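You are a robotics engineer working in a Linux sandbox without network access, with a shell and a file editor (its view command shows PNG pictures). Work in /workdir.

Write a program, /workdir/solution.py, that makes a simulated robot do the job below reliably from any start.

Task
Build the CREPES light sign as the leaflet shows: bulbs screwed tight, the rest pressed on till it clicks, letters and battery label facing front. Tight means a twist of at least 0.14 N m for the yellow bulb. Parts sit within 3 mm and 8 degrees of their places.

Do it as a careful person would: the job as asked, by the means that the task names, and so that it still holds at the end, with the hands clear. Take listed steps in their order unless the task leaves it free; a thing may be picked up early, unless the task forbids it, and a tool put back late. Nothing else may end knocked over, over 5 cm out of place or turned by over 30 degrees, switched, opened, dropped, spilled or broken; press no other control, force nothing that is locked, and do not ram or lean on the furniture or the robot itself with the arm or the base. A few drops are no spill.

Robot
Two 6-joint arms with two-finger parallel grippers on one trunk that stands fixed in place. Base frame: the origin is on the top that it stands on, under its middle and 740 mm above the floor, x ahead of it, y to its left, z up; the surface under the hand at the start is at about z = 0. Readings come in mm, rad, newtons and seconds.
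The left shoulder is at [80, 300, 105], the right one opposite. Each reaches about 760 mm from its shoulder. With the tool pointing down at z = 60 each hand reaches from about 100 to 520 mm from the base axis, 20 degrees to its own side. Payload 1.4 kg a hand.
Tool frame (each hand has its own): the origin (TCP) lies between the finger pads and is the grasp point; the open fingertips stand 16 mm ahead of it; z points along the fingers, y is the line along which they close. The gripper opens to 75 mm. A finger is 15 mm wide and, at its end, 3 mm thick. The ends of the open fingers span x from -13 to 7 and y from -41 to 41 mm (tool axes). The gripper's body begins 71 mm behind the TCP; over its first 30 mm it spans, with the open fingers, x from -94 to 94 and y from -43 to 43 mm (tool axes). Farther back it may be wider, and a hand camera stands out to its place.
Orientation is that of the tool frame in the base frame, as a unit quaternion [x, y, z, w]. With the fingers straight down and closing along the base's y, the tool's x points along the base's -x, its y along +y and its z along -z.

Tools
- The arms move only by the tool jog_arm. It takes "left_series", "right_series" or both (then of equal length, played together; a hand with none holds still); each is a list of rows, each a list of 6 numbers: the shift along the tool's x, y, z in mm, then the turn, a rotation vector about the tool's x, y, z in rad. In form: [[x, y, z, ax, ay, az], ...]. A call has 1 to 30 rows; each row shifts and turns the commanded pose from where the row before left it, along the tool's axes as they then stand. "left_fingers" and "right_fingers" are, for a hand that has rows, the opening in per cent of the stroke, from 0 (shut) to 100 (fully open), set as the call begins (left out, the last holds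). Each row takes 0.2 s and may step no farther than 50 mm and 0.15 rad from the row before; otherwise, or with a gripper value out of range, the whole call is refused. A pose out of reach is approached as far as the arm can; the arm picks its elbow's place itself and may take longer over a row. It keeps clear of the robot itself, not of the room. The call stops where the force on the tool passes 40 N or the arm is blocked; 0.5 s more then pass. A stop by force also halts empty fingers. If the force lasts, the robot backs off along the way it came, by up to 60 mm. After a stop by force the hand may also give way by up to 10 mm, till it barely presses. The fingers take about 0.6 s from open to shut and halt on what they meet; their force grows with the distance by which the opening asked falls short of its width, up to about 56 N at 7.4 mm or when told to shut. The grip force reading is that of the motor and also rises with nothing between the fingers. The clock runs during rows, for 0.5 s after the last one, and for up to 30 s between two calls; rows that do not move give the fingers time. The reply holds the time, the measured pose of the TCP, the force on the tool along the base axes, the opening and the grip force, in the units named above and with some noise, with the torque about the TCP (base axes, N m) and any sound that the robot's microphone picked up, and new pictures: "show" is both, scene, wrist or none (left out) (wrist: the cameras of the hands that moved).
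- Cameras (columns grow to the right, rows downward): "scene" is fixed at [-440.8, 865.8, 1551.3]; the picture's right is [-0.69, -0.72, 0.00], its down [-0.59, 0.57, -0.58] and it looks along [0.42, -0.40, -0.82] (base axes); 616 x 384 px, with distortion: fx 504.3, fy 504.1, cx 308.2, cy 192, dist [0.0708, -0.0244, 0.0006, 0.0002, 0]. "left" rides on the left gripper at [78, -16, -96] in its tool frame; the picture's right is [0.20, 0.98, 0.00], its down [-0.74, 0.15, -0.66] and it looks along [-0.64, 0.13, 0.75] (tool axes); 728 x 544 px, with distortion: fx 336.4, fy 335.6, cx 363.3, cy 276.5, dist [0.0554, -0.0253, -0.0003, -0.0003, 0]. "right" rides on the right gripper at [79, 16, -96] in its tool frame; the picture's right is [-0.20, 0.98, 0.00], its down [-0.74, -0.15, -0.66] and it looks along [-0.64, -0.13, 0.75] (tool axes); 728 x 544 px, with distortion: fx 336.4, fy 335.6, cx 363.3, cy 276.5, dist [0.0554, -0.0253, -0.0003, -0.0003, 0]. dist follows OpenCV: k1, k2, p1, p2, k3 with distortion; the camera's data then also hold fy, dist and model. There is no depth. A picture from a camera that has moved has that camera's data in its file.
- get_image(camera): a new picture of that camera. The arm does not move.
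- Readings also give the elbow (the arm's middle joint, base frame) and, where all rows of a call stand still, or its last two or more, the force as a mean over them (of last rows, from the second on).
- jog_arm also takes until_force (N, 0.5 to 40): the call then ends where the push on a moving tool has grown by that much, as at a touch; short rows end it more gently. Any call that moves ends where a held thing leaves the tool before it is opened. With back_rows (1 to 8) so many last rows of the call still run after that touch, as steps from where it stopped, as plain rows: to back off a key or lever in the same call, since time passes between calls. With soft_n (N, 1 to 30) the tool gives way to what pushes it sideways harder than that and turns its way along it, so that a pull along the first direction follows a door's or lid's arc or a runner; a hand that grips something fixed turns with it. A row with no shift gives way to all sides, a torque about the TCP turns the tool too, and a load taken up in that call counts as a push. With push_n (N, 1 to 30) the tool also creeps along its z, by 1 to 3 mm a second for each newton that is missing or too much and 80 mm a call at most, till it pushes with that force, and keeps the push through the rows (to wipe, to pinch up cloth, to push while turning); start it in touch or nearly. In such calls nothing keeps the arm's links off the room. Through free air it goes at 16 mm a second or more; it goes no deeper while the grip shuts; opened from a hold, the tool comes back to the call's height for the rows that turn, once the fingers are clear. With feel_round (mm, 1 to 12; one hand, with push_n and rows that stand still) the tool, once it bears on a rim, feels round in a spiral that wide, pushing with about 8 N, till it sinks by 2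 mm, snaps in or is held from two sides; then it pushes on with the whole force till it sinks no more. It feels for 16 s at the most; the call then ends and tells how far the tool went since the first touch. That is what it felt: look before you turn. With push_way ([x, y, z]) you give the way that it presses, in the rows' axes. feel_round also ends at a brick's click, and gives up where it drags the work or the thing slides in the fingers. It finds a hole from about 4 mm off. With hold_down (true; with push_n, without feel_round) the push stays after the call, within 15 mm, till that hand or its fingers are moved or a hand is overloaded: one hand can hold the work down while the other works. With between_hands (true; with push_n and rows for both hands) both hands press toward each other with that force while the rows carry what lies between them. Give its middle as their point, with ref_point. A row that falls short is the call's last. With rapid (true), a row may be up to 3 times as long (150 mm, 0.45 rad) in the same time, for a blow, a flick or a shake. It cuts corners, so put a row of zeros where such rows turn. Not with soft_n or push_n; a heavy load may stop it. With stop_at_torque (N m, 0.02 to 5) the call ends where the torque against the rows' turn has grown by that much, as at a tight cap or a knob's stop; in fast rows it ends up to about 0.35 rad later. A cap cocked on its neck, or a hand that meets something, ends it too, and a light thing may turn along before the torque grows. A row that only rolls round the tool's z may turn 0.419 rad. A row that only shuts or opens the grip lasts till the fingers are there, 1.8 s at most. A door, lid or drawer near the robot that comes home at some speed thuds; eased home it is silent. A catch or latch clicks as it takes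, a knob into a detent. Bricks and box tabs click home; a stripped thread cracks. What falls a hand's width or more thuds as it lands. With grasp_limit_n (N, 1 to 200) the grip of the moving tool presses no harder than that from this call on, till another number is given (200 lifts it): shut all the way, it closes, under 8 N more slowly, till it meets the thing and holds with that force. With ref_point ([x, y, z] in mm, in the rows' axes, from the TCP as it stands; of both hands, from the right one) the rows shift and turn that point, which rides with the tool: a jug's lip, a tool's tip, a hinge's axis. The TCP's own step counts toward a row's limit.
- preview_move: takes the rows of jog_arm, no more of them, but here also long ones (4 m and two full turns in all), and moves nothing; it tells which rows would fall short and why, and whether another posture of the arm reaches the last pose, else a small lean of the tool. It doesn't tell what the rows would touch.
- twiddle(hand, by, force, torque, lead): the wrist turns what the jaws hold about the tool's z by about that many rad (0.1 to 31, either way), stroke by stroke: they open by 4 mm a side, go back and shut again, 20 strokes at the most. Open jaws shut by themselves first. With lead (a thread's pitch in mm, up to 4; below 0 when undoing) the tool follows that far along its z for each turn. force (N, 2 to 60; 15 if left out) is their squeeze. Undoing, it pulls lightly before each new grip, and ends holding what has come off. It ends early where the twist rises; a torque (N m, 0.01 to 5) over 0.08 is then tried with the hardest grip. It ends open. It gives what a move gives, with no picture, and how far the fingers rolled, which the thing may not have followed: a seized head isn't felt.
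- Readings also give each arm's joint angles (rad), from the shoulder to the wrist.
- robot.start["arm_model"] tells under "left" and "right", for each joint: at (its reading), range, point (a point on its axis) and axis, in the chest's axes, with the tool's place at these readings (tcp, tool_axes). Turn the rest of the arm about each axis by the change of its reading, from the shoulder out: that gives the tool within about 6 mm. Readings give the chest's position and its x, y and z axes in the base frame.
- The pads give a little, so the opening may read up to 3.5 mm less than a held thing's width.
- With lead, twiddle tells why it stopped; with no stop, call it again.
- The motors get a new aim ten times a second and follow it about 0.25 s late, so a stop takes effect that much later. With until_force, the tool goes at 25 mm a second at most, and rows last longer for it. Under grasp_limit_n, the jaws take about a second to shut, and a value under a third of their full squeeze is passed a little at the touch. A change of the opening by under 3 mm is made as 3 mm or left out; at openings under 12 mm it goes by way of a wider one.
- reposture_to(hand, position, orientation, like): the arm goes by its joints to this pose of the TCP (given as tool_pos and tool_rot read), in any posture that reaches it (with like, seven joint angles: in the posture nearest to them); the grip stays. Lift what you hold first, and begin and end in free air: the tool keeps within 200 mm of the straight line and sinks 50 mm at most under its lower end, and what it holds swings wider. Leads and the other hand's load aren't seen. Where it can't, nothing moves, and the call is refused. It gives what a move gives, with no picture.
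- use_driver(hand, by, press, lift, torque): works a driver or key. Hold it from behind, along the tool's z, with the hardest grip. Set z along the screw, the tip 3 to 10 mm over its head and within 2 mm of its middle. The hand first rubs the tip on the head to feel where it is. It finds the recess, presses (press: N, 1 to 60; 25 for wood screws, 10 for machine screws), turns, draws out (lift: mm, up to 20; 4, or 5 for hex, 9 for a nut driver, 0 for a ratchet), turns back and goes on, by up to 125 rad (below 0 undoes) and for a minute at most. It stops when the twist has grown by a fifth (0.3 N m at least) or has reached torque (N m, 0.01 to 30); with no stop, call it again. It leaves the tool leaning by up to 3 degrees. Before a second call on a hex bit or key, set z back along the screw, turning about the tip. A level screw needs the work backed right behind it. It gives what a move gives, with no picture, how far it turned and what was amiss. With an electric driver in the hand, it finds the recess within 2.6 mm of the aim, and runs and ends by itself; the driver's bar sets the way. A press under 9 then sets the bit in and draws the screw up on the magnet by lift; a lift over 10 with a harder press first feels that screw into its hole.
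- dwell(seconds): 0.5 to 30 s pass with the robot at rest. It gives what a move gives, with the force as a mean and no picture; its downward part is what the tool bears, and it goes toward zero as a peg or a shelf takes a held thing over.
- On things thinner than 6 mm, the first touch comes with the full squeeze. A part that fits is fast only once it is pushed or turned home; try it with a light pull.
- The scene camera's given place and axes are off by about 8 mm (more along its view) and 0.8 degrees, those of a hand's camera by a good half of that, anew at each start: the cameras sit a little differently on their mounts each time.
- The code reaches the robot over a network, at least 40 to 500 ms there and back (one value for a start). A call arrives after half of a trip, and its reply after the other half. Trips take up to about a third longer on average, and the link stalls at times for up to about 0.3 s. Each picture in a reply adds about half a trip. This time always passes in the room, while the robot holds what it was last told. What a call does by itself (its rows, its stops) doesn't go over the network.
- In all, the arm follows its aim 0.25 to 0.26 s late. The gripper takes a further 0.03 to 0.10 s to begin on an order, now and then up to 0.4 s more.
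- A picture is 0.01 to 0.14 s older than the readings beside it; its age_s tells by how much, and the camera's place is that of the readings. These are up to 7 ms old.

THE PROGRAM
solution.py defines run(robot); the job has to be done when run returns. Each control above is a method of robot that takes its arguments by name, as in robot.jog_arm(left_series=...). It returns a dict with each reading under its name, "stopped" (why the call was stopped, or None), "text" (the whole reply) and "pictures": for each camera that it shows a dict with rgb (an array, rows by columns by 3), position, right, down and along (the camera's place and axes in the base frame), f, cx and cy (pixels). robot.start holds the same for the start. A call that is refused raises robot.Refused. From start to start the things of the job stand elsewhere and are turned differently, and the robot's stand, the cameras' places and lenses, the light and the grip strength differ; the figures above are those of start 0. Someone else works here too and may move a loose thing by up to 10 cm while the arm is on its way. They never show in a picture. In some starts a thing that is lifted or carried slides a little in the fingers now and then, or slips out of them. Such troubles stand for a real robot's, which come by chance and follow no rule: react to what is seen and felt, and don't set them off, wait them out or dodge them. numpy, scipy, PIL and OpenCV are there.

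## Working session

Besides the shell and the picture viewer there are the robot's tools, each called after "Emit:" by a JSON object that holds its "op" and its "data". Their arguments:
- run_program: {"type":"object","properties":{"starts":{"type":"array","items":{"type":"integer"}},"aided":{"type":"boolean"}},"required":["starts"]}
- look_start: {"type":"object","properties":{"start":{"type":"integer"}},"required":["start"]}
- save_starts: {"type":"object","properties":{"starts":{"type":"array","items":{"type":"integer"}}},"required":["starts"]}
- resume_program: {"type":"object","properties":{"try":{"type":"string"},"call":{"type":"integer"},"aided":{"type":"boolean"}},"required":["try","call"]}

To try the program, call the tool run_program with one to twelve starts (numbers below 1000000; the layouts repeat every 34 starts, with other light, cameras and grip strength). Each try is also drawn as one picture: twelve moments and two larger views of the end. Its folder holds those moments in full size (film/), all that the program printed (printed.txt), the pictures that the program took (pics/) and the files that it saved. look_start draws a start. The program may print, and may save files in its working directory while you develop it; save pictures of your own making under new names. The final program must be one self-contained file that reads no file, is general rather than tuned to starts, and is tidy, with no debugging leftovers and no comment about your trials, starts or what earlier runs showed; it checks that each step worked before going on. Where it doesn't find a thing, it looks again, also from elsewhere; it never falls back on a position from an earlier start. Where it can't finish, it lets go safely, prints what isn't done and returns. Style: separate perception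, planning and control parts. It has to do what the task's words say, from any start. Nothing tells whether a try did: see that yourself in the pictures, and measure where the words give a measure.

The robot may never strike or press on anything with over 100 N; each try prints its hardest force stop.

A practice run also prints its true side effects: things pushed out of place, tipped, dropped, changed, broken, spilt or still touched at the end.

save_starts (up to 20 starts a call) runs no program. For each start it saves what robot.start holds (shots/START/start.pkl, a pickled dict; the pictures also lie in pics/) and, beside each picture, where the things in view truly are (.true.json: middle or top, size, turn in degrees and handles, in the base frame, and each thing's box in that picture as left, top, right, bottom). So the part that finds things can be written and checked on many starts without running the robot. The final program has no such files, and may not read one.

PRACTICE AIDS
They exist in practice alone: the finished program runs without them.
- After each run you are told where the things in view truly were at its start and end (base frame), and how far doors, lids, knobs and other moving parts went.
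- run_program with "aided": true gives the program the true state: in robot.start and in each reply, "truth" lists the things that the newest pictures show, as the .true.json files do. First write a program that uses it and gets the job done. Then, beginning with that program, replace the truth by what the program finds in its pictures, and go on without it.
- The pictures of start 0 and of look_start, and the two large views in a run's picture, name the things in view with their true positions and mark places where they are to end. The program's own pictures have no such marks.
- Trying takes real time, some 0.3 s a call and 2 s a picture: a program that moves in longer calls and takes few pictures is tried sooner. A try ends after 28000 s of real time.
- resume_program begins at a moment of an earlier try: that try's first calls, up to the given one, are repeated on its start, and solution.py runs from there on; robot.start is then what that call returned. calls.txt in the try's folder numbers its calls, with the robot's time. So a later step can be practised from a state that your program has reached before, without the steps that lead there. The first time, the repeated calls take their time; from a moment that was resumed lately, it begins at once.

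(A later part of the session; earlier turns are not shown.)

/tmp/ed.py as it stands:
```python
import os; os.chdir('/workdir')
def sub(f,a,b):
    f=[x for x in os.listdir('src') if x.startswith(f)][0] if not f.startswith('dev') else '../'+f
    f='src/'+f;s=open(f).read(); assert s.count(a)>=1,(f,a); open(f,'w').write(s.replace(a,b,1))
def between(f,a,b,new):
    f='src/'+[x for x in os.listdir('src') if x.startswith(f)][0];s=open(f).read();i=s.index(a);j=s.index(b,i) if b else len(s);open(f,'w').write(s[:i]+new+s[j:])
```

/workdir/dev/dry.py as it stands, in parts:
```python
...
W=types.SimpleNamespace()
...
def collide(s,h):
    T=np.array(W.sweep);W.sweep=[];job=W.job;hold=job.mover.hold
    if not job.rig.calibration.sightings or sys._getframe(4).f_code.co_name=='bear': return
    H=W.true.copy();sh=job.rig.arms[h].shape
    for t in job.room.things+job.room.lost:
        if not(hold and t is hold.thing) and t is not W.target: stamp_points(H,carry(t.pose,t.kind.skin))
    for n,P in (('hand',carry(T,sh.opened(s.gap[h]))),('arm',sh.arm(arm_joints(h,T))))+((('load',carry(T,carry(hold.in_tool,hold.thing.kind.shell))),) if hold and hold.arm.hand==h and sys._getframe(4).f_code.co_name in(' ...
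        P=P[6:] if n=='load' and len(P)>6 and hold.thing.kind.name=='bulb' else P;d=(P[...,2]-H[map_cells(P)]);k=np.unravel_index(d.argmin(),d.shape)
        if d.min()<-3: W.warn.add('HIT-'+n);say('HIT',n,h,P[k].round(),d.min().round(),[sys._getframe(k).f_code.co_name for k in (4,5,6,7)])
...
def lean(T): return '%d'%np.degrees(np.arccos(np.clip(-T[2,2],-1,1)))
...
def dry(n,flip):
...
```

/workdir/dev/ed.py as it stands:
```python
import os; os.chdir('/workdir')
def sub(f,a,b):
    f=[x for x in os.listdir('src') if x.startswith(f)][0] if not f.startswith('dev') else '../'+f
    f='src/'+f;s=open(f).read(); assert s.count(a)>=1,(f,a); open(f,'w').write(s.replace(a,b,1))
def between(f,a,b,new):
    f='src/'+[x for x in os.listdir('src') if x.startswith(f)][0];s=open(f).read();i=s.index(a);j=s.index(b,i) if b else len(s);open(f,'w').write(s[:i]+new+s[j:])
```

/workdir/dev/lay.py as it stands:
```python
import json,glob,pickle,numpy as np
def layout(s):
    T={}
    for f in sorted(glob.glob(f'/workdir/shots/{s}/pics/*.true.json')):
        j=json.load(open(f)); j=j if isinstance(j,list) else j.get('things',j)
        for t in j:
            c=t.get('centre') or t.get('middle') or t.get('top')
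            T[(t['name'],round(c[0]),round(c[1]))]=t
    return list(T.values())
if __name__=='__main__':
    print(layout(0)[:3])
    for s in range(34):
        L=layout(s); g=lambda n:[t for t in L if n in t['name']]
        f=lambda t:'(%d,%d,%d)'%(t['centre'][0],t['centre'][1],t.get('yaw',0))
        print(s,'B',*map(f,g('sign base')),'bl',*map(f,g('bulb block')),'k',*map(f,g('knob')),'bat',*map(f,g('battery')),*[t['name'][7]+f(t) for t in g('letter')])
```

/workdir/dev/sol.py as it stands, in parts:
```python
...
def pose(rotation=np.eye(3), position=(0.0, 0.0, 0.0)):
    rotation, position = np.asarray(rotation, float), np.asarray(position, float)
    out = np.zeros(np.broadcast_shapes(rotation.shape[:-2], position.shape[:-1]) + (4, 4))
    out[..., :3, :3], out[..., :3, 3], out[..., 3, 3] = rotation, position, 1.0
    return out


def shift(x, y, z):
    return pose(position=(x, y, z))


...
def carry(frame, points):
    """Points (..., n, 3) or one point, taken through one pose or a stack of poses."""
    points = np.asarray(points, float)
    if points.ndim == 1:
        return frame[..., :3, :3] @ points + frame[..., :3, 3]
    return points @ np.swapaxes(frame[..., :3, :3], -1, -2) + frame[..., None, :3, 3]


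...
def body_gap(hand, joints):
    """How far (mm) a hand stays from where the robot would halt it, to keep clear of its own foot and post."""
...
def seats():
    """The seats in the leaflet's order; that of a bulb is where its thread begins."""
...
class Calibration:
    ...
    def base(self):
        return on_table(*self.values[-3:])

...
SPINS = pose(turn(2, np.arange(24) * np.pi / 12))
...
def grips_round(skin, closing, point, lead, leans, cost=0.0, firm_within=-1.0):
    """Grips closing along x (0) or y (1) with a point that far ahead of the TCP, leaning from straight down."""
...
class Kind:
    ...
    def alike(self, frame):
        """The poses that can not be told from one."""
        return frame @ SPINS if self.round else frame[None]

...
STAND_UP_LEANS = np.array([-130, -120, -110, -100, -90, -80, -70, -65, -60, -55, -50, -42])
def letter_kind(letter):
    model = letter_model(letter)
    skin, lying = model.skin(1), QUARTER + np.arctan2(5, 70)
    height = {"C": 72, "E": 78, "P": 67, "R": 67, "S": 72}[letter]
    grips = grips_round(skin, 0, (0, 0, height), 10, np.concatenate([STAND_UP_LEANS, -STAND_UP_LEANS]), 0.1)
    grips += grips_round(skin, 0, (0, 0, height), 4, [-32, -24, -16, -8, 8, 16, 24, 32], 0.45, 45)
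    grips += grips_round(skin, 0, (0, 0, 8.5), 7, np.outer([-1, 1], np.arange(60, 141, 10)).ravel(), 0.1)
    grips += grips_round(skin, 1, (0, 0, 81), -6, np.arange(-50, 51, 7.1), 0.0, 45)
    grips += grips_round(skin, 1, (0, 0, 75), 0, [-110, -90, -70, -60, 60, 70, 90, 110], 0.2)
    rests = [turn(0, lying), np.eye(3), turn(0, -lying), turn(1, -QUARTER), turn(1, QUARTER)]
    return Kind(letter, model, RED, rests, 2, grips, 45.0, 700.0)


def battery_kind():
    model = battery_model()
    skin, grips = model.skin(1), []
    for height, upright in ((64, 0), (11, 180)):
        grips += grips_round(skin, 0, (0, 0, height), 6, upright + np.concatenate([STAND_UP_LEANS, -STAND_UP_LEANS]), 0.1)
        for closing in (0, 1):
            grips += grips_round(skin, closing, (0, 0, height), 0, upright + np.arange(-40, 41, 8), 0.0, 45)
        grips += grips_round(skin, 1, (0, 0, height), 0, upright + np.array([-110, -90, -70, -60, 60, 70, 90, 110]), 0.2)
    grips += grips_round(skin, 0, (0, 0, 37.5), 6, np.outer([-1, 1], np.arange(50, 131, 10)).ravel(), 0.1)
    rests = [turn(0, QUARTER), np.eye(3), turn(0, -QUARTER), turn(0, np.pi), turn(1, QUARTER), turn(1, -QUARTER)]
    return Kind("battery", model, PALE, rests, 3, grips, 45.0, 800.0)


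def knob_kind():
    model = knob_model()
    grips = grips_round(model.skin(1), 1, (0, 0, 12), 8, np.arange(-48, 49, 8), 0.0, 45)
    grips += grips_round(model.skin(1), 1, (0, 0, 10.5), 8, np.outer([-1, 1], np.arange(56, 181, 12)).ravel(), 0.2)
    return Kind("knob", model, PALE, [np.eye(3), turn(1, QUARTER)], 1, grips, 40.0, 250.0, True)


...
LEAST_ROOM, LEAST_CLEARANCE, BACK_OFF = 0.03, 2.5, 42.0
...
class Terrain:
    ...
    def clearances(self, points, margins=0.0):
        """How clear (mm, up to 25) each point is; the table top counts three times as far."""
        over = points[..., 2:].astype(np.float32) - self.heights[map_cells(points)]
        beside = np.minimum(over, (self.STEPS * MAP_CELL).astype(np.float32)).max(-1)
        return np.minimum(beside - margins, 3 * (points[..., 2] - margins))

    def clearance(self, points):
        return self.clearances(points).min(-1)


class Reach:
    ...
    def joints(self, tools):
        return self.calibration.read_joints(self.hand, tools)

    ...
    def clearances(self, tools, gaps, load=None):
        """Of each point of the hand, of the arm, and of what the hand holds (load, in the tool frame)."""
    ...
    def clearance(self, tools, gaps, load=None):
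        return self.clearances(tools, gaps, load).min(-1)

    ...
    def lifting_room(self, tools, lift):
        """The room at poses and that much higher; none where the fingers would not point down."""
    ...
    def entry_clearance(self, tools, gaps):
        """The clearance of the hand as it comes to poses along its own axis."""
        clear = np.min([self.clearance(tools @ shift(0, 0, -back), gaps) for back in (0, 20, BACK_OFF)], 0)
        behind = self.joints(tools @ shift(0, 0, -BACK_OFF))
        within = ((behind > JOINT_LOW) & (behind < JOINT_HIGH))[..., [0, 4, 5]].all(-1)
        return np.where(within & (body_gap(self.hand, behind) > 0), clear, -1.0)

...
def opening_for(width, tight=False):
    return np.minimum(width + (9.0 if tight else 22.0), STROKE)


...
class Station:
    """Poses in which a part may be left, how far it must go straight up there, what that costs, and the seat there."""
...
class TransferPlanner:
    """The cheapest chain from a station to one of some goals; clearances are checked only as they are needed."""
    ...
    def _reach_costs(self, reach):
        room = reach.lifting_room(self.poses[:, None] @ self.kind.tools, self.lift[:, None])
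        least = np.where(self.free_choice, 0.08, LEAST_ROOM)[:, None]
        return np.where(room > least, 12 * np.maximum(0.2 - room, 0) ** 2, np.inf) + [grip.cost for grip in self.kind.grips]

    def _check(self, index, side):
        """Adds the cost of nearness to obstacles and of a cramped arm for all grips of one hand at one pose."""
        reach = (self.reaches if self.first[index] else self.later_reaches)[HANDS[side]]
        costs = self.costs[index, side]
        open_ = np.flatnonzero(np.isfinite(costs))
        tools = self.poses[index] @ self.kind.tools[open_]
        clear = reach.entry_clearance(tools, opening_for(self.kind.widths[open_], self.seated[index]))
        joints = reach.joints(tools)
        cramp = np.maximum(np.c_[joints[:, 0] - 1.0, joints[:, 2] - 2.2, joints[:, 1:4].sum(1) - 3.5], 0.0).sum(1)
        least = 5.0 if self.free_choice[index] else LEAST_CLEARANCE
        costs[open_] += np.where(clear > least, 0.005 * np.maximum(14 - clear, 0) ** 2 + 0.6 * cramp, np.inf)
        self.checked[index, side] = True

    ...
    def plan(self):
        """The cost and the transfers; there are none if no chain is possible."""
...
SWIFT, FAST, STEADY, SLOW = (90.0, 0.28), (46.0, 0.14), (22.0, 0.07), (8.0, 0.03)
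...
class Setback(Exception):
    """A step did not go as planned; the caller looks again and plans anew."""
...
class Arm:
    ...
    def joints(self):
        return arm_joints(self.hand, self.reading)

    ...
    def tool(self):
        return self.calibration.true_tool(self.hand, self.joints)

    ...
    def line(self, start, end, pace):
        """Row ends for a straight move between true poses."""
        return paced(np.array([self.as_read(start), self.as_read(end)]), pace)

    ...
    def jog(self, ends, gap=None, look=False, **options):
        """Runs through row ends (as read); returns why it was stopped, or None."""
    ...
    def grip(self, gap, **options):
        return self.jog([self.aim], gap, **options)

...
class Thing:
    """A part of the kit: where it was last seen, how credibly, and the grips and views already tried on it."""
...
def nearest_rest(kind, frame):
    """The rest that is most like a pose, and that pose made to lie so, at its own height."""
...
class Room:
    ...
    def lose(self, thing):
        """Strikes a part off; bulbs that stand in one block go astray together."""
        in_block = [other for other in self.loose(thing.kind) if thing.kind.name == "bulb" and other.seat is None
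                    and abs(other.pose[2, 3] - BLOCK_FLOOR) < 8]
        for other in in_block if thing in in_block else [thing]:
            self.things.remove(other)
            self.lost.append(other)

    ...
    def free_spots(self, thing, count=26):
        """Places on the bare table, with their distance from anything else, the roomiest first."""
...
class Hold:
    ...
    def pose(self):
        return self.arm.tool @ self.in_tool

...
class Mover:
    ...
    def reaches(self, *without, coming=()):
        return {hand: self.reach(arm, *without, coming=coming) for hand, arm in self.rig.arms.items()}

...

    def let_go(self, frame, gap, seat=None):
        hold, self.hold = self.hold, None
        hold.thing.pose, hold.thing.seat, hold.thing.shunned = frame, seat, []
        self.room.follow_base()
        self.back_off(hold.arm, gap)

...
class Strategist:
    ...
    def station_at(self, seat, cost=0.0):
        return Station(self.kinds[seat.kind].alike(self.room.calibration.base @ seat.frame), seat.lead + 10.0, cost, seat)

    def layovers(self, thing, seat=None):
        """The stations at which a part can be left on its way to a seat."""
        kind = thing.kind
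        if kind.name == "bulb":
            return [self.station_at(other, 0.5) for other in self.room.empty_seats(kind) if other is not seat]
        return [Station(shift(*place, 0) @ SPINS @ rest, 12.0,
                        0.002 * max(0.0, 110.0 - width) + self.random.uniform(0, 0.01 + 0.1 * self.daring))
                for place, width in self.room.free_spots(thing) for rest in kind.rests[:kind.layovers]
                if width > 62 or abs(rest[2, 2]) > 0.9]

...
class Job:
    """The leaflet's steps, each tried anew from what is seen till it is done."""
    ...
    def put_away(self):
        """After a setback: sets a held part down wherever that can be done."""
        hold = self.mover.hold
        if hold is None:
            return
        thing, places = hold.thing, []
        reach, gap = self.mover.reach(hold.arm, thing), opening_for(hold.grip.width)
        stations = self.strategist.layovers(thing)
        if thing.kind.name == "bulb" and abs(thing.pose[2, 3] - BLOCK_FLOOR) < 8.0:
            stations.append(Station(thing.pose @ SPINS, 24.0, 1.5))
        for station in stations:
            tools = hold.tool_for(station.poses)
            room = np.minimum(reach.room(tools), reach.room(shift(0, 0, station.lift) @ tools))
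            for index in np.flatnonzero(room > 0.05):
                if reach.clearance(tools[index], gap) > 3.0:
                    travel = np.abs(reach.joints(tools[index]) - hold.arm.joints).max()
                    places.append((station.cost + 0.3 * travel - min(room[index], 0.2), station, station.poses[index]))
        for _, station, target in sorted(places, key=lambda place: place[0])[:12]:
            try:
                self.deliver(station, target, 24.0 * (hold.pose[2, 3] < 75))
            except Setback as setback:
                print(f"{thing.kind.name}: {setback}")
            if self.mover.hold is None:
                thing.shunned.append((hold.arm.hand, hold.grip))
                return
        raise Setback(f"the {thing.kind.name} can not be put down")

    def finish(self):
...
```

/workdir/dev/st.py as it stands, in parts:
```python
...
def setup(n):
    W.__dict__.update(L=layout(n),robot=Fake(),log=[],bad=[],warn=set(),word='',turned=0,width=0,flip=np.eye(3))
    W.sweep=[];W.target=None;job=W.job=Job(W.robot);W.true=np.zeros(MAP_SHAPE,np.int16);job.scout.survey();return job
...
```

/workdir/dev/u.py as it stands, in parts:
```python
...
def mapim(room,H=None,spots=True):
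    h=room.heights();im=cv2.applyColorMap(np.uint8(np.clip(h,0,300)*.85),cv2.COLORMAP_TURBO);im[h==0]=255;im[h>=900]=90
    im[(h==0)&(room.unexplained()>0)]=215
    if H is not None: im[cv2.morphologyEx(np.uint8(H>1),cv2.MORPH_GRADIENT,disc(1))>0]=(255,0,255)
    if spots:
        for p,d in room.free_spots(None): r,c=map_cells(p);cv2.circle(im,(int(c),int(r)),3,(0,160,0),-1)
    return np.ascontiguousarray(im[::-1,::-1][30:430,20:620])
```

```bash
cd /workdir/dev; cat > q3.py <<'E'
from seat import *
n,k=int(sys.argv[1]),int(sys.argv[2]);job=setup(n);C=job.rig.calibration;job.room.ceiling[52:]=0;job.room.fixtures[job.room.fixtures<30]=0
room=job.room;s=room.seats[k];room.things=[Thing(job.kinds[o.kind],C.base@o.frame) for o in room.seats[:k]]
kind=job.kinds[s.kind];T=(kind.alike(C.base@s.frame)[:,None]@kind.tools).reshape(-1,4,4);m=len(T)//len(kind.tools);w=np.tile(kind.widths,m);firm=np.tile([g.firm for g in kind.grips],m)
P=builtins.print;P((C.base@s.frame)[:3,3])
for h,R in job.mover.reaches().items():
    r=R.lifting_room(T,s.lead+10);ok=np.flatnonzero((r>-.1)&firm)
    if not len(ok): continue
    c=np.min([R.clearance(T[ok]@shift(0,0,-b),opening_for(w[ok],True)) for b in (0,20,42)],0);e=R.entry_clearance(T[ok],opening_for(w[ok],True))
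    for i in np.argsort(-np.minimum(r[ok]*100,c))[:8]:
        j=ok[i];q=R.joints(T[j]);cl=R.clearances(T[j],opening_for(w[j],True));a=cl.argmin()
        P(h,lean(T[j]),'room %.3f clear %.1f entry %.1f body %.0f'%(r[j],c[i],e[i],body_gap(h,q)),np.degrees(q).round(),R.shape.points[a] if a<len(R.shape.points) else 'arm')
E
python3 q3.py 0 4; python3 q3.py 24 7; python3 q3.py 19 5;python3 q3.py 6 5
```

```text
[147.9  208.16  33.5 ]
left 15 room 0.018 clear 4.1 entry 4.1 body -4 [ 31.  -6. 132.  69.  84.  21.] [-39.7   4.3 -26.3]
left 15 room 0.018 clear 4.1 entry 4.1 body -4 [ 31.  -6. 132.  69.  84.  21.] [-39.7   4.3 -26.3]
left 24 room 0.016 clear 1.1 entry 1.1 body -4 [ 22.  -1. 131.  71.  79.  26.] [-39.7  -4.3 -26.3]
left 24 room 0.016 clear 1.1 entry 1.1 body -4 [ 22.  -1. 131.  71.  79.  26.] [-39.7  -4.3 -26.3]
left 15 room 0.032 clear 0.7 entry 0.7 body 1 [ 37.  -4. 130.  69.  86.  13.] [-15.7 -18.1 -54.6]
left 15 room 0.032 clear 0.7 entry 0.7 body 1 [ 37.  -4. 130.  69.  86.  13.] [-15.7 -18.1 -54.6]
left 7 room 0.004 clear 3.2 entry 3.2 body -8 [ 39. -13. 134.  66.  88.  14.] [-15.7 -18.1 -54.6]
left 7 room 0.004 clear 3.2 entry 3.2 body -8 [ 39. -13. 134.  66.  88.  14.] [-15.7 -18.1 -54.6]
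right 31 room 0.074 clear -13.8 entry -13.8 body 151 [66. 60. 43. 78. 58. 90.] [-96. -43. -69.]
right 31 room 0.074 clear -13.8 entry -13.8 body 151 [66. 60. 43. 78. 58. 90.] [-96. -43. -69.]
right 40 room 0.322 clear -21.4 entry -21.4 body 111 [ 73.  38.  75.  40.  59. -45.] [  9.   17.7 -40.5]
right 40 room 0.322 clear -21.4 entry -21.4 body 111 [ 73.  38.  75.  40.  59. -45.] [  9.   17.7 -40.5]
right 31 room 0.179 clear -26.0 entry -26.0 body 150 [ 66.  45.  70.  56.  59. 108.] [-32.1 -10.  -40.5]
right 31 room 0.179 clear -26.0 entry -26.0 body 150 [ 66.  45.  70.  56.  59. 108.] [-32.1 -10.  -40.5]
right 40 room 0.343 clear -26.5 entry -26.5 body 140 [ 72.  46.  61.  57.  53. -63.] [  9.   17.7 -40.5]
right 40 room 0.343 clear -26.5 entry -26.5 body 140 [ 72.  46.  61.  57.  53. -63.] [  9.   17.7 -40.5]
[470.62 250.2   62.  ]
left 15 room 0.249 clear 2.2 entry 2.2 body 261 [ 7. 27. 69. 68. 92.  6.] [ 7.9  5.6 -5.1]
left 24 room 0.478 clear 2.2 entry 2.2 body 250 [ 7. 18. 82. 56. 93.  6.] [ 7.9  5.6 -5.1]
left 32 room 0.696 clear 2.2 entry 2.2 body 239 [ 8. 11. 94. 43. 94.  6.] [ 7.9  5.6 -5.1]
left 7 room -0.014 clear 2.2 entry 2.2 body 272 [ 7. 37. 53. 82. 91.  6.] [ 7.9  5.6 -5.1]
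left 28 room -0.044 clear 0.5 entry 0.5 body 251 [-9. 35. 65. 85. 62. 79.] [-52.7   2.  -40.5]
left 21 room -0.048 clear 3.6 entry 3.6 body 253 [-7. 34. 63. 85. 69. 81.] [-39.7  -1.  -26.3]
left 35 room -0.049 clear 0.5 entry 0.5 body 250 [-11.  37.  66.  86.  55.  75.] [-52.7   2.  -40.5]
left 14 room -0.060 clear 5.3 entry 5.3 body 255 [-5. 33. 62. 86. 76. 84.] [-39.7   1.  -26.3]
[ 157.13 -157.67   30.5 ]
left 32 room 0.223 clear 11.3 entry 11.3 body 58 [ 77.  24.  85.  39.  84. -10.] [ 87.  -2. -88.]
left 24 room 0.250 clear 3.7 entry 3.7 body 76 [ 77.  32.  71.  53.  85. -11.] [-96. -43. -69.]
left 15 room 0.178 clear -1.3 entry -1.3 body 99 [ 78.  41.  54.  68.  87. -11.] [-96. -43. -69.]
left 40 room 0.179 clear -3.4 entry -3.4 body 45 [ 76.  18.  97.  26.  82. -10.] [ 101.   -2. -105.]
left 15 room -0.060 clear -773.2 entry -773.2 body 68 [ 89.  46.  52.  82. 106. -90.] [-100.   12.  -66.]
left 24 room -0.014 clear -789.5 entry -1.0 body 62 [ 91.  46.  55.  80. 114. -87.] [-100.   12.  -66.]
left 40 room -0.067 clear -794.4 entry -794.4 body 73 [ 87.  45.  51.  82. 130.  87.] [ 101.  -30. -105.]
left 31 room -0.032 clear -806.1 entry -1.0 body 58 [ 94.  47.  57.  79. 122. -85.] [-100.   12.  -66.]
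right 0 room 0.157 clear 16.1 entry 16.1 body 38 [ 63. -13. 123.  70.  90. -28.] [-39.7   4.3 -26.3]
right 0 room 0.140 clear 16.6 entry 16.6 body 33 [ 45. -15. 125.  71.  90.  44.] [  8.7  12.1 -26.3]
right 7 room 0.133 clear 15.7 entry 15.7 body 31 [ 59. -20. 127.  66.  86. -31.] [ 87.  30. -88.]
right 7 room 0.124 clear 16.6 entry 16.6 body 28 [ 51. -21. 127.  68.  96.  49.] [  8.7  12.1 -26.3]
right 7 room 0.123 clear 16.6 entry 16.6 body 38 [ 41.  -9. 122.  74.  85.  40.] [  8.7  12.1 -26.3]
right 7 room 0.113 clear 12.6 entry 12.6 body 44 [ 65.  -6. 120.  74.  93. -25.] [-39.7  -1.  -26.3]
right 15 room 0.108 clear 13.1 entry 13.1 body 23 [ 55. -27. 131.  63.  81. -35.] [ 101.   30. -105.]
right 15 room 0.106 clear 16.6 entry 16.6 body 23 [ 57. -26. 130.  66. 103.  55.] [  8.7  12.1 -26.3]
[ 547.81 -113.25   30.5 ]
right 32 room 0.520 clear 11.3 entry 11.3 body 338 [23. 38. 63. 48. 99. 15.] [ 87.   2. -88.]
right 40 room 0.826 clear -3.4 entry -3.4 body 327 [ 23.  31.  78.  32. 102.  14.] [ 101.    2. -105.]
```

```bash
cd /workdir/dev; python3 - <<'E'
from ed import *
sub('65',"""        least = np.where(self.free_choice, 0.08, LEAST_ROOM)[:, None]
        return np.where(room > least, 12 * np.maximum(0.2 - room, 0) ** 2, np.inf) + [grip.cost for grip in self.kind.grips]
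""","""        costs = 12 * np.maximum(0.2 - room, 0) ** 2 + 50 * np.maximum(LEAST_ROOM - room, 0)
        return np.where(room > 0.08 * self.free_choice[:, None], costs, np.inf) + [grip.cost for grip in self.kind.grips]
""")
sub('65',"""        least = 5.0 if self.free_choice[index] else LEAST_CLEARANCE
        costs[open_] += np.where(clear > least, 0.005 * np.maximum(14 - clear, 0) ** 2 + 0.6 * cramp, np.inf)
""","""        squeeze = 0.005 * np.maximum(14 - clear, 0) ** 2 + (0.3 if self.seated[index] else 1.0) * np.maximum(LEAST_CLEARANCE - clear, 0)
        costs[open_] += np.where(clear > 5.0 * self.free_choice[index], squeeze + 0.6 * cramp, np.inf)
""")
sub('55',"np.concatenate([STAND_UP_LEANS, -STAND_UP_LEANS]), 0.1)\n    grips += grips_round(skin, 0, (0, 0, height), 4,","np.concatenate([STAND_UP_LEANS, -STAND_UP_LEANS]), 0.1, 66)\n    grips += grips_round(skin, 0, (0, 0, height), 4,")
sub('55',"upright + np.concatenate([STAND_UP_LEANS, -STAND_UP_LEANS]), 0.1)","upright + np.concatenate([STAND_UP_LEANS, -STAND_UP_LEANS]), 0.1, 66)")
sub('55',"grips += grips_round(skin, 1, (0, 0, 81), -6, np.arange(-50, 51, 7.1), 0.0, 45)","grips += grips_round(skin, 1, (0, 0, 81), -6, np.arange(-49, 50, 7), 0.0, 66)")
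sub('55',"np.arange(-48, 49, 8), 0.0, 45)","np.arange(-48, 49, 8), 0.0, 66)")
E
sed -i "s/ if not job.rig.calibration.sightings or sys/ if not job.rig.calibration.sightings or sys/; s/P=P\[6:\] if n=='load' and len(P)>6 and hold.thing.kind.name=='bulb' else P/P=P[9:] if n=='load' and len(P)>9 and hold.thing.kind.name=='bulb' else P/" dry.py
(timeout 250 python3 dry.py -v 24 2>&1 | egrep -v "bulb" | cut -c1-200 > /tmp/o24)& cat > q4.py <<'E'
from dry import *
def stop(s,*a): raise KeyboardInterrupt
Job.make_reachable=lambda s,t,seat,old=Job.make_reachable:stop(s) if t.upright else old(s,t,seat)
try: dry(23,1)
except KeyboardInterrupt: pass
job=W.job;P=builtins.print
t=[t for t in job.room.things if t.kind.name=='battery'][0];P(t.pose,t.oriented,t.seated)
if not t.seated:
  st=job.strategist;seat=job.room.seats[5];here=Station(t.pose[None],12.)
  pl=TransferPlanner(t.kind,st.reaches(t),here,st.layovers(t,seat),[st.station_at(seat)])
  P(pl.plan()[0],len(pl.poses))
  for i in (0,len(pl.poses)-1):
    for s in (0,1): P(i,s,[(lean(g.tool),int(g.width),int(g.tool[2,3])) for g,c in zip(t.kind.grips,pl.costs[i,s]) if np.isfinite(c)])
  P(job.room.free_spots(t))
  cv2.imwrite('/workdir/pics/a.png',mapim(job.room))
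E
python3 q4.py; wait; cat /tmp/o24
```

```text
[[   0.5     0.87   -0.    239.99]
 [   0.87   -0.5    -0.   -400.  ]
 [  -0.      0.     -1.     75.75]
 [   0.      0.      0.      1.  ]] True False
inf 1250
0 0 []
0 1 [('156', 40, 11), ('164', 40, 11), ('172', 40, 11), ('180', 40, 11), ('172', 40, 11), ('164', 40, 11), ('140', 28, 11), ('148', 28, 11), ('148', 28, 11), ('156', 28, 11), ('156', 28, 11), ('164', 28, 11), ('164', 28, 11), ('172', 28, 11), ('172', 28, 11), ('180', 28, 11), ('180', 28, 11), ('172', 28, 11), ('164', 28, 11), ('119', 28, 11)]
1249 0 [('65', 40, 66), ('59', 40, 67), ('55', 40, 67), ('50', 40, 67), ('42', 40, 68), ('40', 40, 64), ('39', 28, 64)]
1249 1 [('40', 28, 64), ('32', 28, 64), ('24', 28, 64)]
[(array([ 240., -400.]), np.float64(137.2953021774598)), (array([ 260., -320.]), np.float64(143.1127178136171)), (array([ 320., -420.]), np.float64(106.36023693091325)), (array([500., 340.]), np.float64(100.4987562112089)), (array([ 300., -260.]), np.float64(99.62429422585637)), (array([160.,  60.]), np.float64(91.99184746487049)), (array([360., 120.]), np.float64(89.33784192602818)), (array([220., 460.]), np.float64(88.06957476904267)), (array([300., 460.]), np.float64(87.78524933039719)), (array([540., 420.]), np.float64(85.0)), (array([360., 380.]), np.float64(74.5821694508815)), (array([540., 280.]), np.float64(67.3145600891813)), (array([ 340., -320.]), np.float64(64.90377492873586)), (array([ 400., -440.]), np.float64(64.85560885536424)), (array([ 360., -200.]), np.float64(62.5)), (array([240.,  60.]), np.float64(58.52349955359813)), (array([ 520., -140.]), np.float64(57.716981903075975)), (array([440., 380.]), np.float64(54.60082416960389)), (array([440., 120.]), np.float64(53.96758286230725)), (array([ 600., -420.]), np.float64(53.033008588991066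)), (array([ 440., -160.]), np.float64(50.24937810560445)), (array([340., 200.]), np.float64(50.06246098625197))]
 100 take knob right [562. -90.  10.] 15 -> [ 220. -420.    0.] 15 up
 607 take knob right [ 220. -420.   10.] 0 -> [240. -40.   0.] 0 up
 627 take knob left [240. -40.  10.] 0 -> [387. 334.  34.] 0 up
 658 drag battery right [ 659. -290.   15.] [-58.  17.   0.] 28
 673 take battery right [ 595. -272.   15.] 30 -> [240. -40.   1.] 59 up
 702 take battery right [240. -40.  38.] 15 -> [381. -20.  30.] 15 up
 732 take C left [567. 523.  13.] 25 -> [218.  -2.  16.] 25 lying
 754 take C right [240. -40.  13.] 34 -> [240. -40.   0.] 59 up
 779 take C left [240. -40.  43.] 15 -> [472. 312.  62.] 15 up
 809 take R right [259.  94.  13.] 5 -> [ 322. -198.   16.] 5 lying
 836 take R right [ 300. -160.   13.] 34 -> [240.  40.   0.] 59 up
 856 take R left [240.  40.  44.] 15 -> [471. 250.  62.] 15 up
 887 take E left [360. 579.  13.] 24 -> [440. 580.   0.] 70 up
 906 take E left [440. 580.  44.] 21 -> [470. 188.  62.] 21 up
 936 take P left [210. 189.  13.] 24 -> [440. 580.   0.] 70 up
 963 take P left [440. 580.  44.] 35 -> [468. 126.  62.] 35 up
 994 take E left [304. 423.  13.] 24 -> [440. 580.   0.] 70 up
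1013 take E left [440. 580.  44.] 35 -> [467.  64.  62.] 35 up
1044 take S left [479. 457.  13.] 4 -> [309. 571.  16.] 4 lying
1063 take S left [340. 540.  13.] 34 -> [180.   0.   0.] 59 up
1084 take S right [180.   0.  43.] 42 -> [466.   2.  62.] 42 up
24 OK 1115s 385c 96p cpu65 +kr bu:r15l0 bu:r40 bu:r32 bu:r15 kn:rl0 ba:~b28/60rr15 C:lrl15 R:rrl15 E:ll21 P:ll35 E:ll35 S:llr42 0
```

```bash
cd /workdir/dev; grep -n "def nearest_rest" -A14 ../src/*.py | cut -d- -f2- | head -30; python3 - <<'E'
from ed import *
sub('86',"""        return [Station(shift(*place, 0) @ SPINS @ rest, 12.0,""","""        present = nearest_rest(kind, thing.pose)[0]
        rests = [rest for number, rest in enumerate(kind.rests) if number < kind.layovers or rest is present]
        return [Station(shift(*place, 0) @ SPINS @ rest, 12.0,""")
sub('86',"for rest in kind.rests[:kind.layovers]\n                if width","for rest in rests if width")
E
cat ../src/75*.py; (python3 dry.py 23 2 > /tmp/d1.txt 2>&1 &) ; (python3 dry.py 28 1 > /tmp/d2.txt 2>&1 &)
```

```text
../src/75_eyes.py:31:def nearest_rest(kind, frame):
32-    """The rest that is most like a pose, and that pose made to lie so, at its own height."""
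33-    ups = np.array([rest[2, :3] for rest in kind.rests])
34-    up = frame[2, :3]
35-    if kind.round:
36-        ups = ups @ turn(2, np.arctan2(up[1], up[0]) - np.arctan2(ups[-1, 1], ups[-1, 0])).T
37-    index = np.argmax(ups @ up)
38-    rotation = swing(frame[:3, :3] @ ups[index], UP) @ frame[:3, :3]
39-    return kind.rests[index], pose(rotation, carry(frame, kind.model.middle) - rotation @ kind.model.middle)
40-
41-
42-class Eyes:
43-    """Takes pictures with the true camera poses, and finds and measures things in them."""
44-
45-    def __init__(self, rig, kinds):
# ----------------------------------------------------------------------------------------------
# Perception with the hands' cameras
# ----------------------------------------------------------------------------------------------

BODY_ROW = 435
COLOUR_HEIGHTS = {RED: 20.0, YELLOW: 50.0, PALE: 24.0}


@dataclass(eq=False)
class Thing:
    """A part of the kit: where it was last seen, how credibly, and the grips and views already tried on it."""
    kind: Kind
    pose: np.ndarray
    credit: float = 1.0
    seat: Seat = None
    seated: bool = False
    oriented: bool = False
    dropped: bool = False
    shunned: list = field(default_factory=list)
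    views: list = field(default_factory=list)

    @property
    def middle(self):
        return carry(self.pose, self.kind.model.middle)

    @property
    def upright(self):
        return abs(self.pose[2, 2]) > 0.9


def nearest_rest(kind, frame):
    """The rest that is most like a pose, and that pose made to lie so, at its own height."""
    ups = np.array([rest[2, :3] for rest in kind.rests])
    up = frame[2, :3]
    if kind.round:
        ups = ups @ turn(2, np.arctan2(up[1], up[0]) - np.arctan2(ups[-1, 1], ups[-1, 0])).T
    index = np.argmax(ups @ up)
    rotation = swing(frame[:3, :3] @ ups[index], UP) @ frame[:3, :3]
    return kind.rests[index], pose(rotation, carry(frame, kind.model.middle) - rotation @ kind.model.middle)


class Eyes:
    """Takes pictures with the true camera poses, and finds and measures things in them."""

    def __init__(self, rig, kinds):
        self.rig, self.calibration, self.kinds = rig, rig.calibration, kinds
        self.base, self.globe = base_model(), globe_model()
        self.base_skin = self.base.skin(4)
        self.fingers = {side: fingers_model([side], 0.0) for side in (-1, 1)}

    def find_mount(self, arm):
        """Finds the camera's true place on the gripper from the outline of the open fingers."""
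        picture = Picture(self.rig.shot(arm.hand))
        picture.hidden[BODY_ROW:] = 1
        guess, model = inverse(picture.given) @ arm.reading, fingers_model((-1, 1), arm.gap)
        spread = spread_of(4.0, 0.3, inverse(guess)[:3, 3])
        starts = [shift(x, y, 0) @ guess for x, y in ((0, 0), (5, 0), (-5, 0), (0, 5), (0, -5))]
        fit = max((fit_model(model, picture, guess, spread, [16, 10, 6, 3, 1.5], start=start) for start in starts),
                  key=lambda fit: fit.support)
        if arm.mount is None or fit.support > arm.mount_support:
            arm.mount, arm.mount_support = inverse(fit.seen_from), fit.support

    def picture(self, arm):
        """A picture in which the robot's own parts are marked."""
        picture = Picture(self.rig.shot(arm.hand))
        picture.arm, picture.joints, picture.gap = arm, arm.joints, arm.gap
        self.placed(picture)
        picture.hidden[BODY_ROW:] = 1
        for link in self.rig.links(arm):
            picture.cover(carry(inverse(picture.camera), link), 2)
        picture.body = picture.hidden.copy()
        for side in (-1, 1):
            rings = finger_rings(FINGER + [FINGER_ROOT], side) + [0, side * arm.gap / 2, 0]
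            for k in range(len(rings) - 1):
                picture.cover(carry(inverse(arm.mount), rings[k:k + 2].reshape(-1, 3)), 4)
        return picture

    def placed(self, picture):
        picture.tool = self.calibration.true_tool(picture.arm.hand, picture.joints)
        picture.camera = picture.tool @ picture.arm.mount
        return picture

    def measure(self, picture, model, guess, spread, reaches, others=()):
        """Fits a model that stands in the room; others are (model, pose) that may hide it."""
        into = inverse(picture.camera)
        lever = adjoint(inverse(guess) @ picture.tool)
        spread = spread + lever @ self.calibration.doubt(picture.arm.hand, picture.joints) @ lever.T
        return fit_model(model, picture, into @ guess, spread, reaches, [(other, into @ at) for other, at in others])

    def measure_resting(self, picture, kind, guess, slack, reaches, others=()):
        """Fits a part that may have slid and turned on what it rests on; returns the fit and its pose."""
        spin = 0.1 if kind.round and guess[2, 2] > 0.9 else slack
        spread = spread_of([slack, slack, 1], [0.7, 0.7, spin], kind.model.middle, guess[:3, :3].T)
        fit = self.measure(picture, kind.model, guess, spread, reaches, others)
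        return fit, nearest_rest(kind, picture.camera @ fit.seen_from)[1]

    def measure_held(self, picture, model, guess, spread, reaches, start=None):
        """Fits a model between the fingers; guess and start are in the tool frame."""
        into = inverse(picture.arm.mount)
        fingers = [(self.fingers[side], into @ shift(0, side * picture.gap / 2, 0)) for side in (-1, 1)]
        hidden, picture.hidden = picture.hidden, picture.body
        fit = fit_model(model, picture, into @ guess, spread, reaches, fingers, None if start is None else into @ start)
        picture.hidden = hidden
        return fit

    def find_nearby(self, picture, kind, guess, others=()):
        """Fits a resting part that may be a finger's width from the guess; returns the fit and its pose."""
        near = [(model, at) for model, at in others if norm((at - guess)[:3, 3]) < 150 + norm(model.high)]
        tries = [self.measure_resting(picture, kind, guess, 6.0, [20, 14, 9, 6, 3, 2], near)]
        if tries[0][0].support < 0.7:
            tries += [self.measure_resting(picture, kind, shift(x, y, 0) @ guess, 5.0, [14, 9, 6, 3, 2], near)
                      for x, y in ((10, 0), (-10, 0), (0, 10), (0, -10))]
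        return max(tries, key=lambda found: found[0].support * min(found[0].count, 40))

    def find_on_seat(self, picture, kind, seat, place):
        """How high over a seat, which has that pose, a part stands on it; None if none does."""
        model, heights = (self.globe, (0.0, -THREAD_LENGTH)) if kind.name == "bulb" else (kind.model, (2.0, seat.lead))
        fit = max((self.measure(picture, model, place @ shift(0, 0, height), spread_of([0.5, 0.5, 5], 0.5),
                                [14, 9, 6, 3, 2, 1.5]) for height in heights), key=lambda fit: fit.support * fit.count)
        offset = carry(inverse(place) @ picture.camera @ fit.seen_from, model.middle) - model.middle
        standing = norm(offset[:2]) < 6.0 and min(heights) - 6.0 < offset[2] < max(heights) + 6.0
        return offset[2] if standing and fit.support > 0.45 and fit.count > 20 else None

    def find_held(self, picture, kind, gripped):
        """A held part's pose in the tool frame, and whether it has slid since it was gripped."""
        axes, point = gripped[:3, :3].T, inverse(gripped)[:3, 3]
        tight = spread_of([1.5, 0.7, 1.5], 0.5 if kind.name == "bulb" else [1.0, 1.5, 1.0], point, axes)
        firm = self.measure_held(picture, kind.model, gripped, tight, [9, 6, 3, 2, 1.5])
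        wide = spread_of([6.0, 0.7, 6.0], [1.5, 2.0 if kind.name == "bulb" else 12.0, 1.5], point, axes)
        steps = [(0, 0, 0), (0, 0, 0.2), (0, 0, -0.2), (6, 0, 0), (-6, 0, 0), (0, 6, 0)] if firm.support < 0.7 else []
        fits = [self.measure_held(picture, kind.model, gripped, wide, [16, 10, 6, 3, 2, 1.5],
                                  pose(turn(1, pitch), (x, 0, z)) @ gripped) for x, z, pitch in steps]
        loose = max(fits, key=lambda fit: fit.support * fit.count, default=firm)
        slid = loose.support > firm.support + 0.2 and loose.count > firm.count
        return picture.arm.mount @ (loose if slid else firm).seen_from, slid

    def confirms(self, picture, thing):
        """Whether a picture shows a known part where it is thought to be."""
        return self.measure_resting(picture, thing.kind, thing.pose, 2.0, [4, 2])[0].support > 0.55

    def empty_above(self, picture, things):
        """For each pixel, the height down to which it is known to look through empty space."""
        into, floor = inverse(picture.camera), np.full(picture.hidden.shape, 255, np.uint8)
        blue = cv2.dilate(cv2.morphologyEx(np.uint8(picture.looks[BLUE] > 128), cv2.MORPH_CLOSE, disc(22)), disc(6))
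        shapes = [(carry(self.calibration.base, self.base_skin[::7]), HIGH_STEP, blue)]
        shapes += [(points, points[:, 2].max() - 3, 1) for points in (carry(thing.pose, thing.kind.shell) for thing in things)]
        rim = np.c_[arc(0, 0, 36, 36, 0, 330, 12), np.full(12, 0.7 * BLOCK_TOP - BLOCK_FLOOR)]
        block = [thing.pose[:3, 3] + rim for thing in things if thing.kind.name == "bulb" and thing.upright]
        if block and np.ptp(block, (0, 1)).max() < 200:
            shapes.append((np.vstack(block), BLOCK_TOP, 1))
        for points, top, fitting in sorted(shapes, key=lambda shape: -shape[1]):
            outline = np.zeros_like(floor)
            picture.cover(carry(into, points), 5, outline)
            floor[(outline & fitting) > 0] = min(top, 255)
        floor[cv2.morphologyEx(np.uint8(picture.looks[TABLE] > 128), cv2.MORPH_OPEN, disc(2)) > 0] = 0
        return cv2.morphologyEx(floor, cv2.MORPH_OPEN, disc(3))

    def learn(self, picture, fit, expected=None):
        self.calibration.learn(picture.arm.hand, picture.joints, picture.arm.mount, fit, expected)
        self.placed(picture)

    def search_base(self, picture):
        """Looks for the sign's base, near its known place if it has one; returns the fit or None."""
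        if self.calibration.sightings:
            known = self.calibration.base
            centre, half, turns = known[:3, 3] + 45.0 * UP, 350.0, [heading(known) + np.radians(np.arange(-12, 13, 3))]
        else:
            blue = patches((picture.looks[BLUE] > 128) & (picture.hidden == 0))
            flats = [flat for flat in (laid_flat(picture, patch, 45.0) for patch in blue) if foot_distance(flat[0]) < 700]
            centre, area = max(flats, key=lambda flat: flat[1], default=(None, 0.0))
            if area < 35000:
                return None
            half, turns = 400.0, np.radians(np.arange(0, 360, 4)).reshape(2, -1)
        overhead = Overhead(picture, BLUE, picture.hidden, centre, half, 5.0)
        matches = [overhead.best(self.base, self.base_skin, np.eye(4), yaws) for yaws in turns]
        fits = [fit_model(self.base, picture, inverse(picture.camera) @ match.pose, spread_of(15, 3), [20, 14, 9, 6, 3, 2])
                for match in matches if match.shown > 0.4 and match.agreement > 0.4]
        fits = [fit for fit in fits if fit.support > 0.55 and fit.count > 150 and self._ends_agree(picture, fit)]
        return max(fits, key=lambda fit: fit.support, default=None)

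    def _ends_agree(self, picture, fit):
        """Whether the blue ends where the fitted base does; its sockets alone would also fit one place along."""
        eye, votes = inverse(fit.seen_from)[:3, 3], []
        for end, (xs, zs, blue) in product((-1, 1), (((185, 200), [HIGH_STEP], True), ((235, 255), [0, HIGH_STEP], False))):
            points = np.array(list(product(np.multiply(end, xs), (22, 35, 55, 68), zs)), float)
            pixels = picture.project(carry(fit.seen_from, points))
            on_base = self.base.first_hit(np.tile(eye, (len(points), 1)), unit(points - eye)) != NOTHING
            shown = picture.shows(pixels) & (on_base == blue)
            votes.append(None if shown.sum() < 3 else (picture.look_of(BLUE, pixels)[shown].mean() > 0.5) == blue)
        expected = self.calibration.sightings and apart(self.calibration.base, picture.camera @ fit.seen_from)[0] < 25
        return False not in votes and (all(votes[:2]) or all(votes[2:]) or bool(expected))

    def search_parts(self, picture, known, rests):
        """Parts, other than the known ones, in a picture from afar; rests lists (kind, rest, how likely)."""
        taken, found = np.zeros_like(picture.hidden), []

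        def take(thing):
            picture.cover(carry(inverse(picture.camera) @ thing.pose, thing.kind.shell), 3, taken)

        for thing in known:
            take(thing)
        for colour in {kind.colour for kind, _, _ in rests}:
            for pixels in patches((picture.looks[colour] > 128) & (picture.hidden == 0) & (taken == 0)):
                while len(pixels) > 40:
                    centre, area = laid_flat(picture, pixels, COLOUR_HEIGHTS[colour])
                    steep = unit(picture.camera[:3, 3] - centre)[2] > 0.45
                    if not (steep and area < (7000 if colour == PALE else 14000) and foot_distance(centre) < 860):
                        break
                    overhead = Overhead(picture, colour, taken, centre, 95 + area / 200, 2.5)
                    thing = self._identify(picture, overhead, [rest for rest in rests if rest[0].colour == colour
                                                               and area > rest[0].least_area])
                    if thing is None:
                        break
                    found.append(thing)
                    take(thing)
                    pixels = pixels[taken[pixels[:, 1], pixels[:, 0]] == 0]
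        return found

    def _identify(self, picture, overhead, rests):
        """The part that explains a patch best, or None."""
        options = [(overhead.best(kind.model, kind.skin, rest, kind.yaws(rest)), kind, odds) for kind, rest, odds in rests]
        options.sort(key=lambda option: -option[0].gain * option[2])
        best, best_score = None, 0.0
        for match, kind, odds in options[:3]:
            if match.shown < 0.6 or match.agreement < 0.35 or match.gain < 0.85 * options[0][0].gain * options[0][2]:
                continue
            fit, frame = self.measure_resting(picture, kind, match.pose, 4.0, [6, 4, 3, 2])
            score = match.gain * odds * np.sqrt(fit.support)
            if fit.support > 0.45 and score > best_score and self._stands_alone(picture, kind, frame):
                sight = overhead.eye - frame[:3, 3]
                clarity = match.shown ** 6 * unit(sight)[2] ** 2 * 300.0 / max(np.linalg.norm(sight), 300.0)
                best, best_score = Thing(kind, frame, fit.support * odds * clarity), score
        return best

    @staticmethod
    def _stands_alone(picture, kind, frame):
        """Whether a pale part has the table round it, unlike a pale patch on something else."""
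        if kind.colour != PALE:
            return True
        points, near, far = carry(inverse(picture.camera) @ frame, kind.shell), *np.zeros((2,) + picture.hidden.shape, np.uint8)
        picture.cover(points, 5, near)
        picture.cover(points, 14, far)
        ring = (far > near) & (picture.hidden == 0)
        return ring.any() and np.mean((picture.looks[STEEL] > 128)[ring] & (picture.looks[PALE] < 128)[ring]
                                      & (picture.looks[BLACK] < 128)[ring]) > 0.7

    def likeliest_letter(self, picture, kind, frame):
        """Which letter a close picture shows at a pose, given what it was taken for."""
        middle = carry(frame, kind.model.middle)
        overhead = Overhead(picture, RED, picture.hidden, middle, 110.0, 2.5)
        rest = shift(*-middle[:2], 0) @ frame
        gains = {other.name: overhead.best(other.model, other.skin, rest, [0.0]).gain + 120.0 * (other is kind)
                 for other in self.kinds.values() if other.colour == RED}
        return self.kinds[max(gains, key=gains.get)]

    def read_label(self, picture, frame):
        """The battery's pose with its label in front and the label's band on top; None if no band shows."""
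        band = np.mgrid[-13:14:3, -14:-13, 42:70:2].reshape(3, -1).T
        best, most = None, 0.12
        for rotation in (np.eye(3), turn(0, np.pi), turn(1, np.pi), turn(2, np.pi)):
            middle = self.kinds["battery"].model.middle
            option = frame @ shift(*middle) @ pose(rotation) @ shift(*-middle)
            pixels = picture.pixels_of(carry(option, band))
            facing = unit(picture.camera[:3, 3] - carry(option, band.mean(0))) @ -option[:3, 1]
            share = np.mean(picture.look_of(GREEN, pixels) * picture.shows(pixels))
            if facing > 0.2 and share > most:
                best, most = option, share
        return best
```

```bash
cd /workdir/dev; python3 - <<'E'
from ed import *
sub('80',"""    def let_go(self, frame, gap, seat=None):""","""    def abandon(self):
        \"\"\"Lowers the held part till it meets something, and lets go of it there.\"\"\"
        hold, arm = self.hold, self.hold.arm
        height = max(carry(hold.pose, hold.thing.kind.shell)[:, 2].min(), 1.0)
        arm.jog(arm.line(arm.tool, shift(0, 0, -height) @ arm.tool, SLOW), until_force=10.0)
        self.let_go(hold.pose, opening_for(hold.grip.width))
        hold.thing.dropped = True
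        self.room.lose(hold.thing)

    def let_go(self, frame, gap, seat=None):""")
sub('90',"""        raise Setback(f"the {thing.kind.name} can not be put down")
""","""        self.mover.abandon()
""")
E
sleep 100; cat /tmp/d1.txt /tmp/d2.txt; cd ..; cat dev/mk.sh; dev/mk.sh
```

```text
23 OK 1117s 388c 104p cpu80  bu:r7 bu:r0 bu:r7 bu:r7 kn:r0 ba:~b22/80rrrrrrr24 C:lr7 R:~R40/119llr7 E:lr14 P:lr14 E:lr21 S:lll28 0
28 OK 1130s 386c 98p cpu98 +Rl+Sl bu:l32 bu:r40 bu:r24 bu:r7 kn:???~k28/260l15 ba:rr7 C:lll15 R:ll15 E:lrl14 P:lll28 E:lrl14 S:lr35 0
#!/bin/bash
cd /workdir; cat dev/w.py $1 > /tmp/extra.py; python3 dev/build.py /tmp/extra.py; python3 -c "compile(open('solution.py').read(),'s','exec')"
```

```bash
cd /workdir; cat /tmp/d1.txt /tmp/d2.txt; dev/mk.sh; wc -l solution.py; grep -c "def variant" solution.py; grep -n "def abandon" solution.py; (cd dev; nohup python3 dry.py 11 12 13 14 15 16 31 32 33 > /tmp/d3.txt 2>&1 &)
```

```text
23 OK 1117s 388c 104p cpu80  bu:r7 bu:r0 bu:r7 bu:r7 kn:r0 ba:~b22/80rrrrrrr24 C:lr7 R:~R40/119llr7 E:lr14 P:lr14 E:lr21 S:lll28 0
2 OK 1122s 382c 100p cpu87 +Pl bu:l32 bu:l48 bu:r48 bu:r40 kn:l7 ba:ll15 C:lrl7 R:lrl7 E:lrl7 P:rl14 E:???~E68/119~E57/239lll14 S:lrl21 HIT-hand 0
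28 OK 1130s 386c 98p cpu98 +Rl+Sl bu:l32 bu:r40 bu:r24 bu:r7 kn:???~k28/260l15 ba:rr7 C:lll15 R:ll15 E:lrl14 P:lll28 E:lrl14 S:lr35 0
1 OK 1118s 385c 93p cpu86 ~P5/40 bu:r24 bu:r7 bu:r7 bu:r7 kn:r32 ba:rrrrr7 C:ll21 R:lll42 E:llr41 P:llr42 E:~E28/140lr42 S:lr24 0
2991 solution.py
0
2264:    def abandon(self):
```

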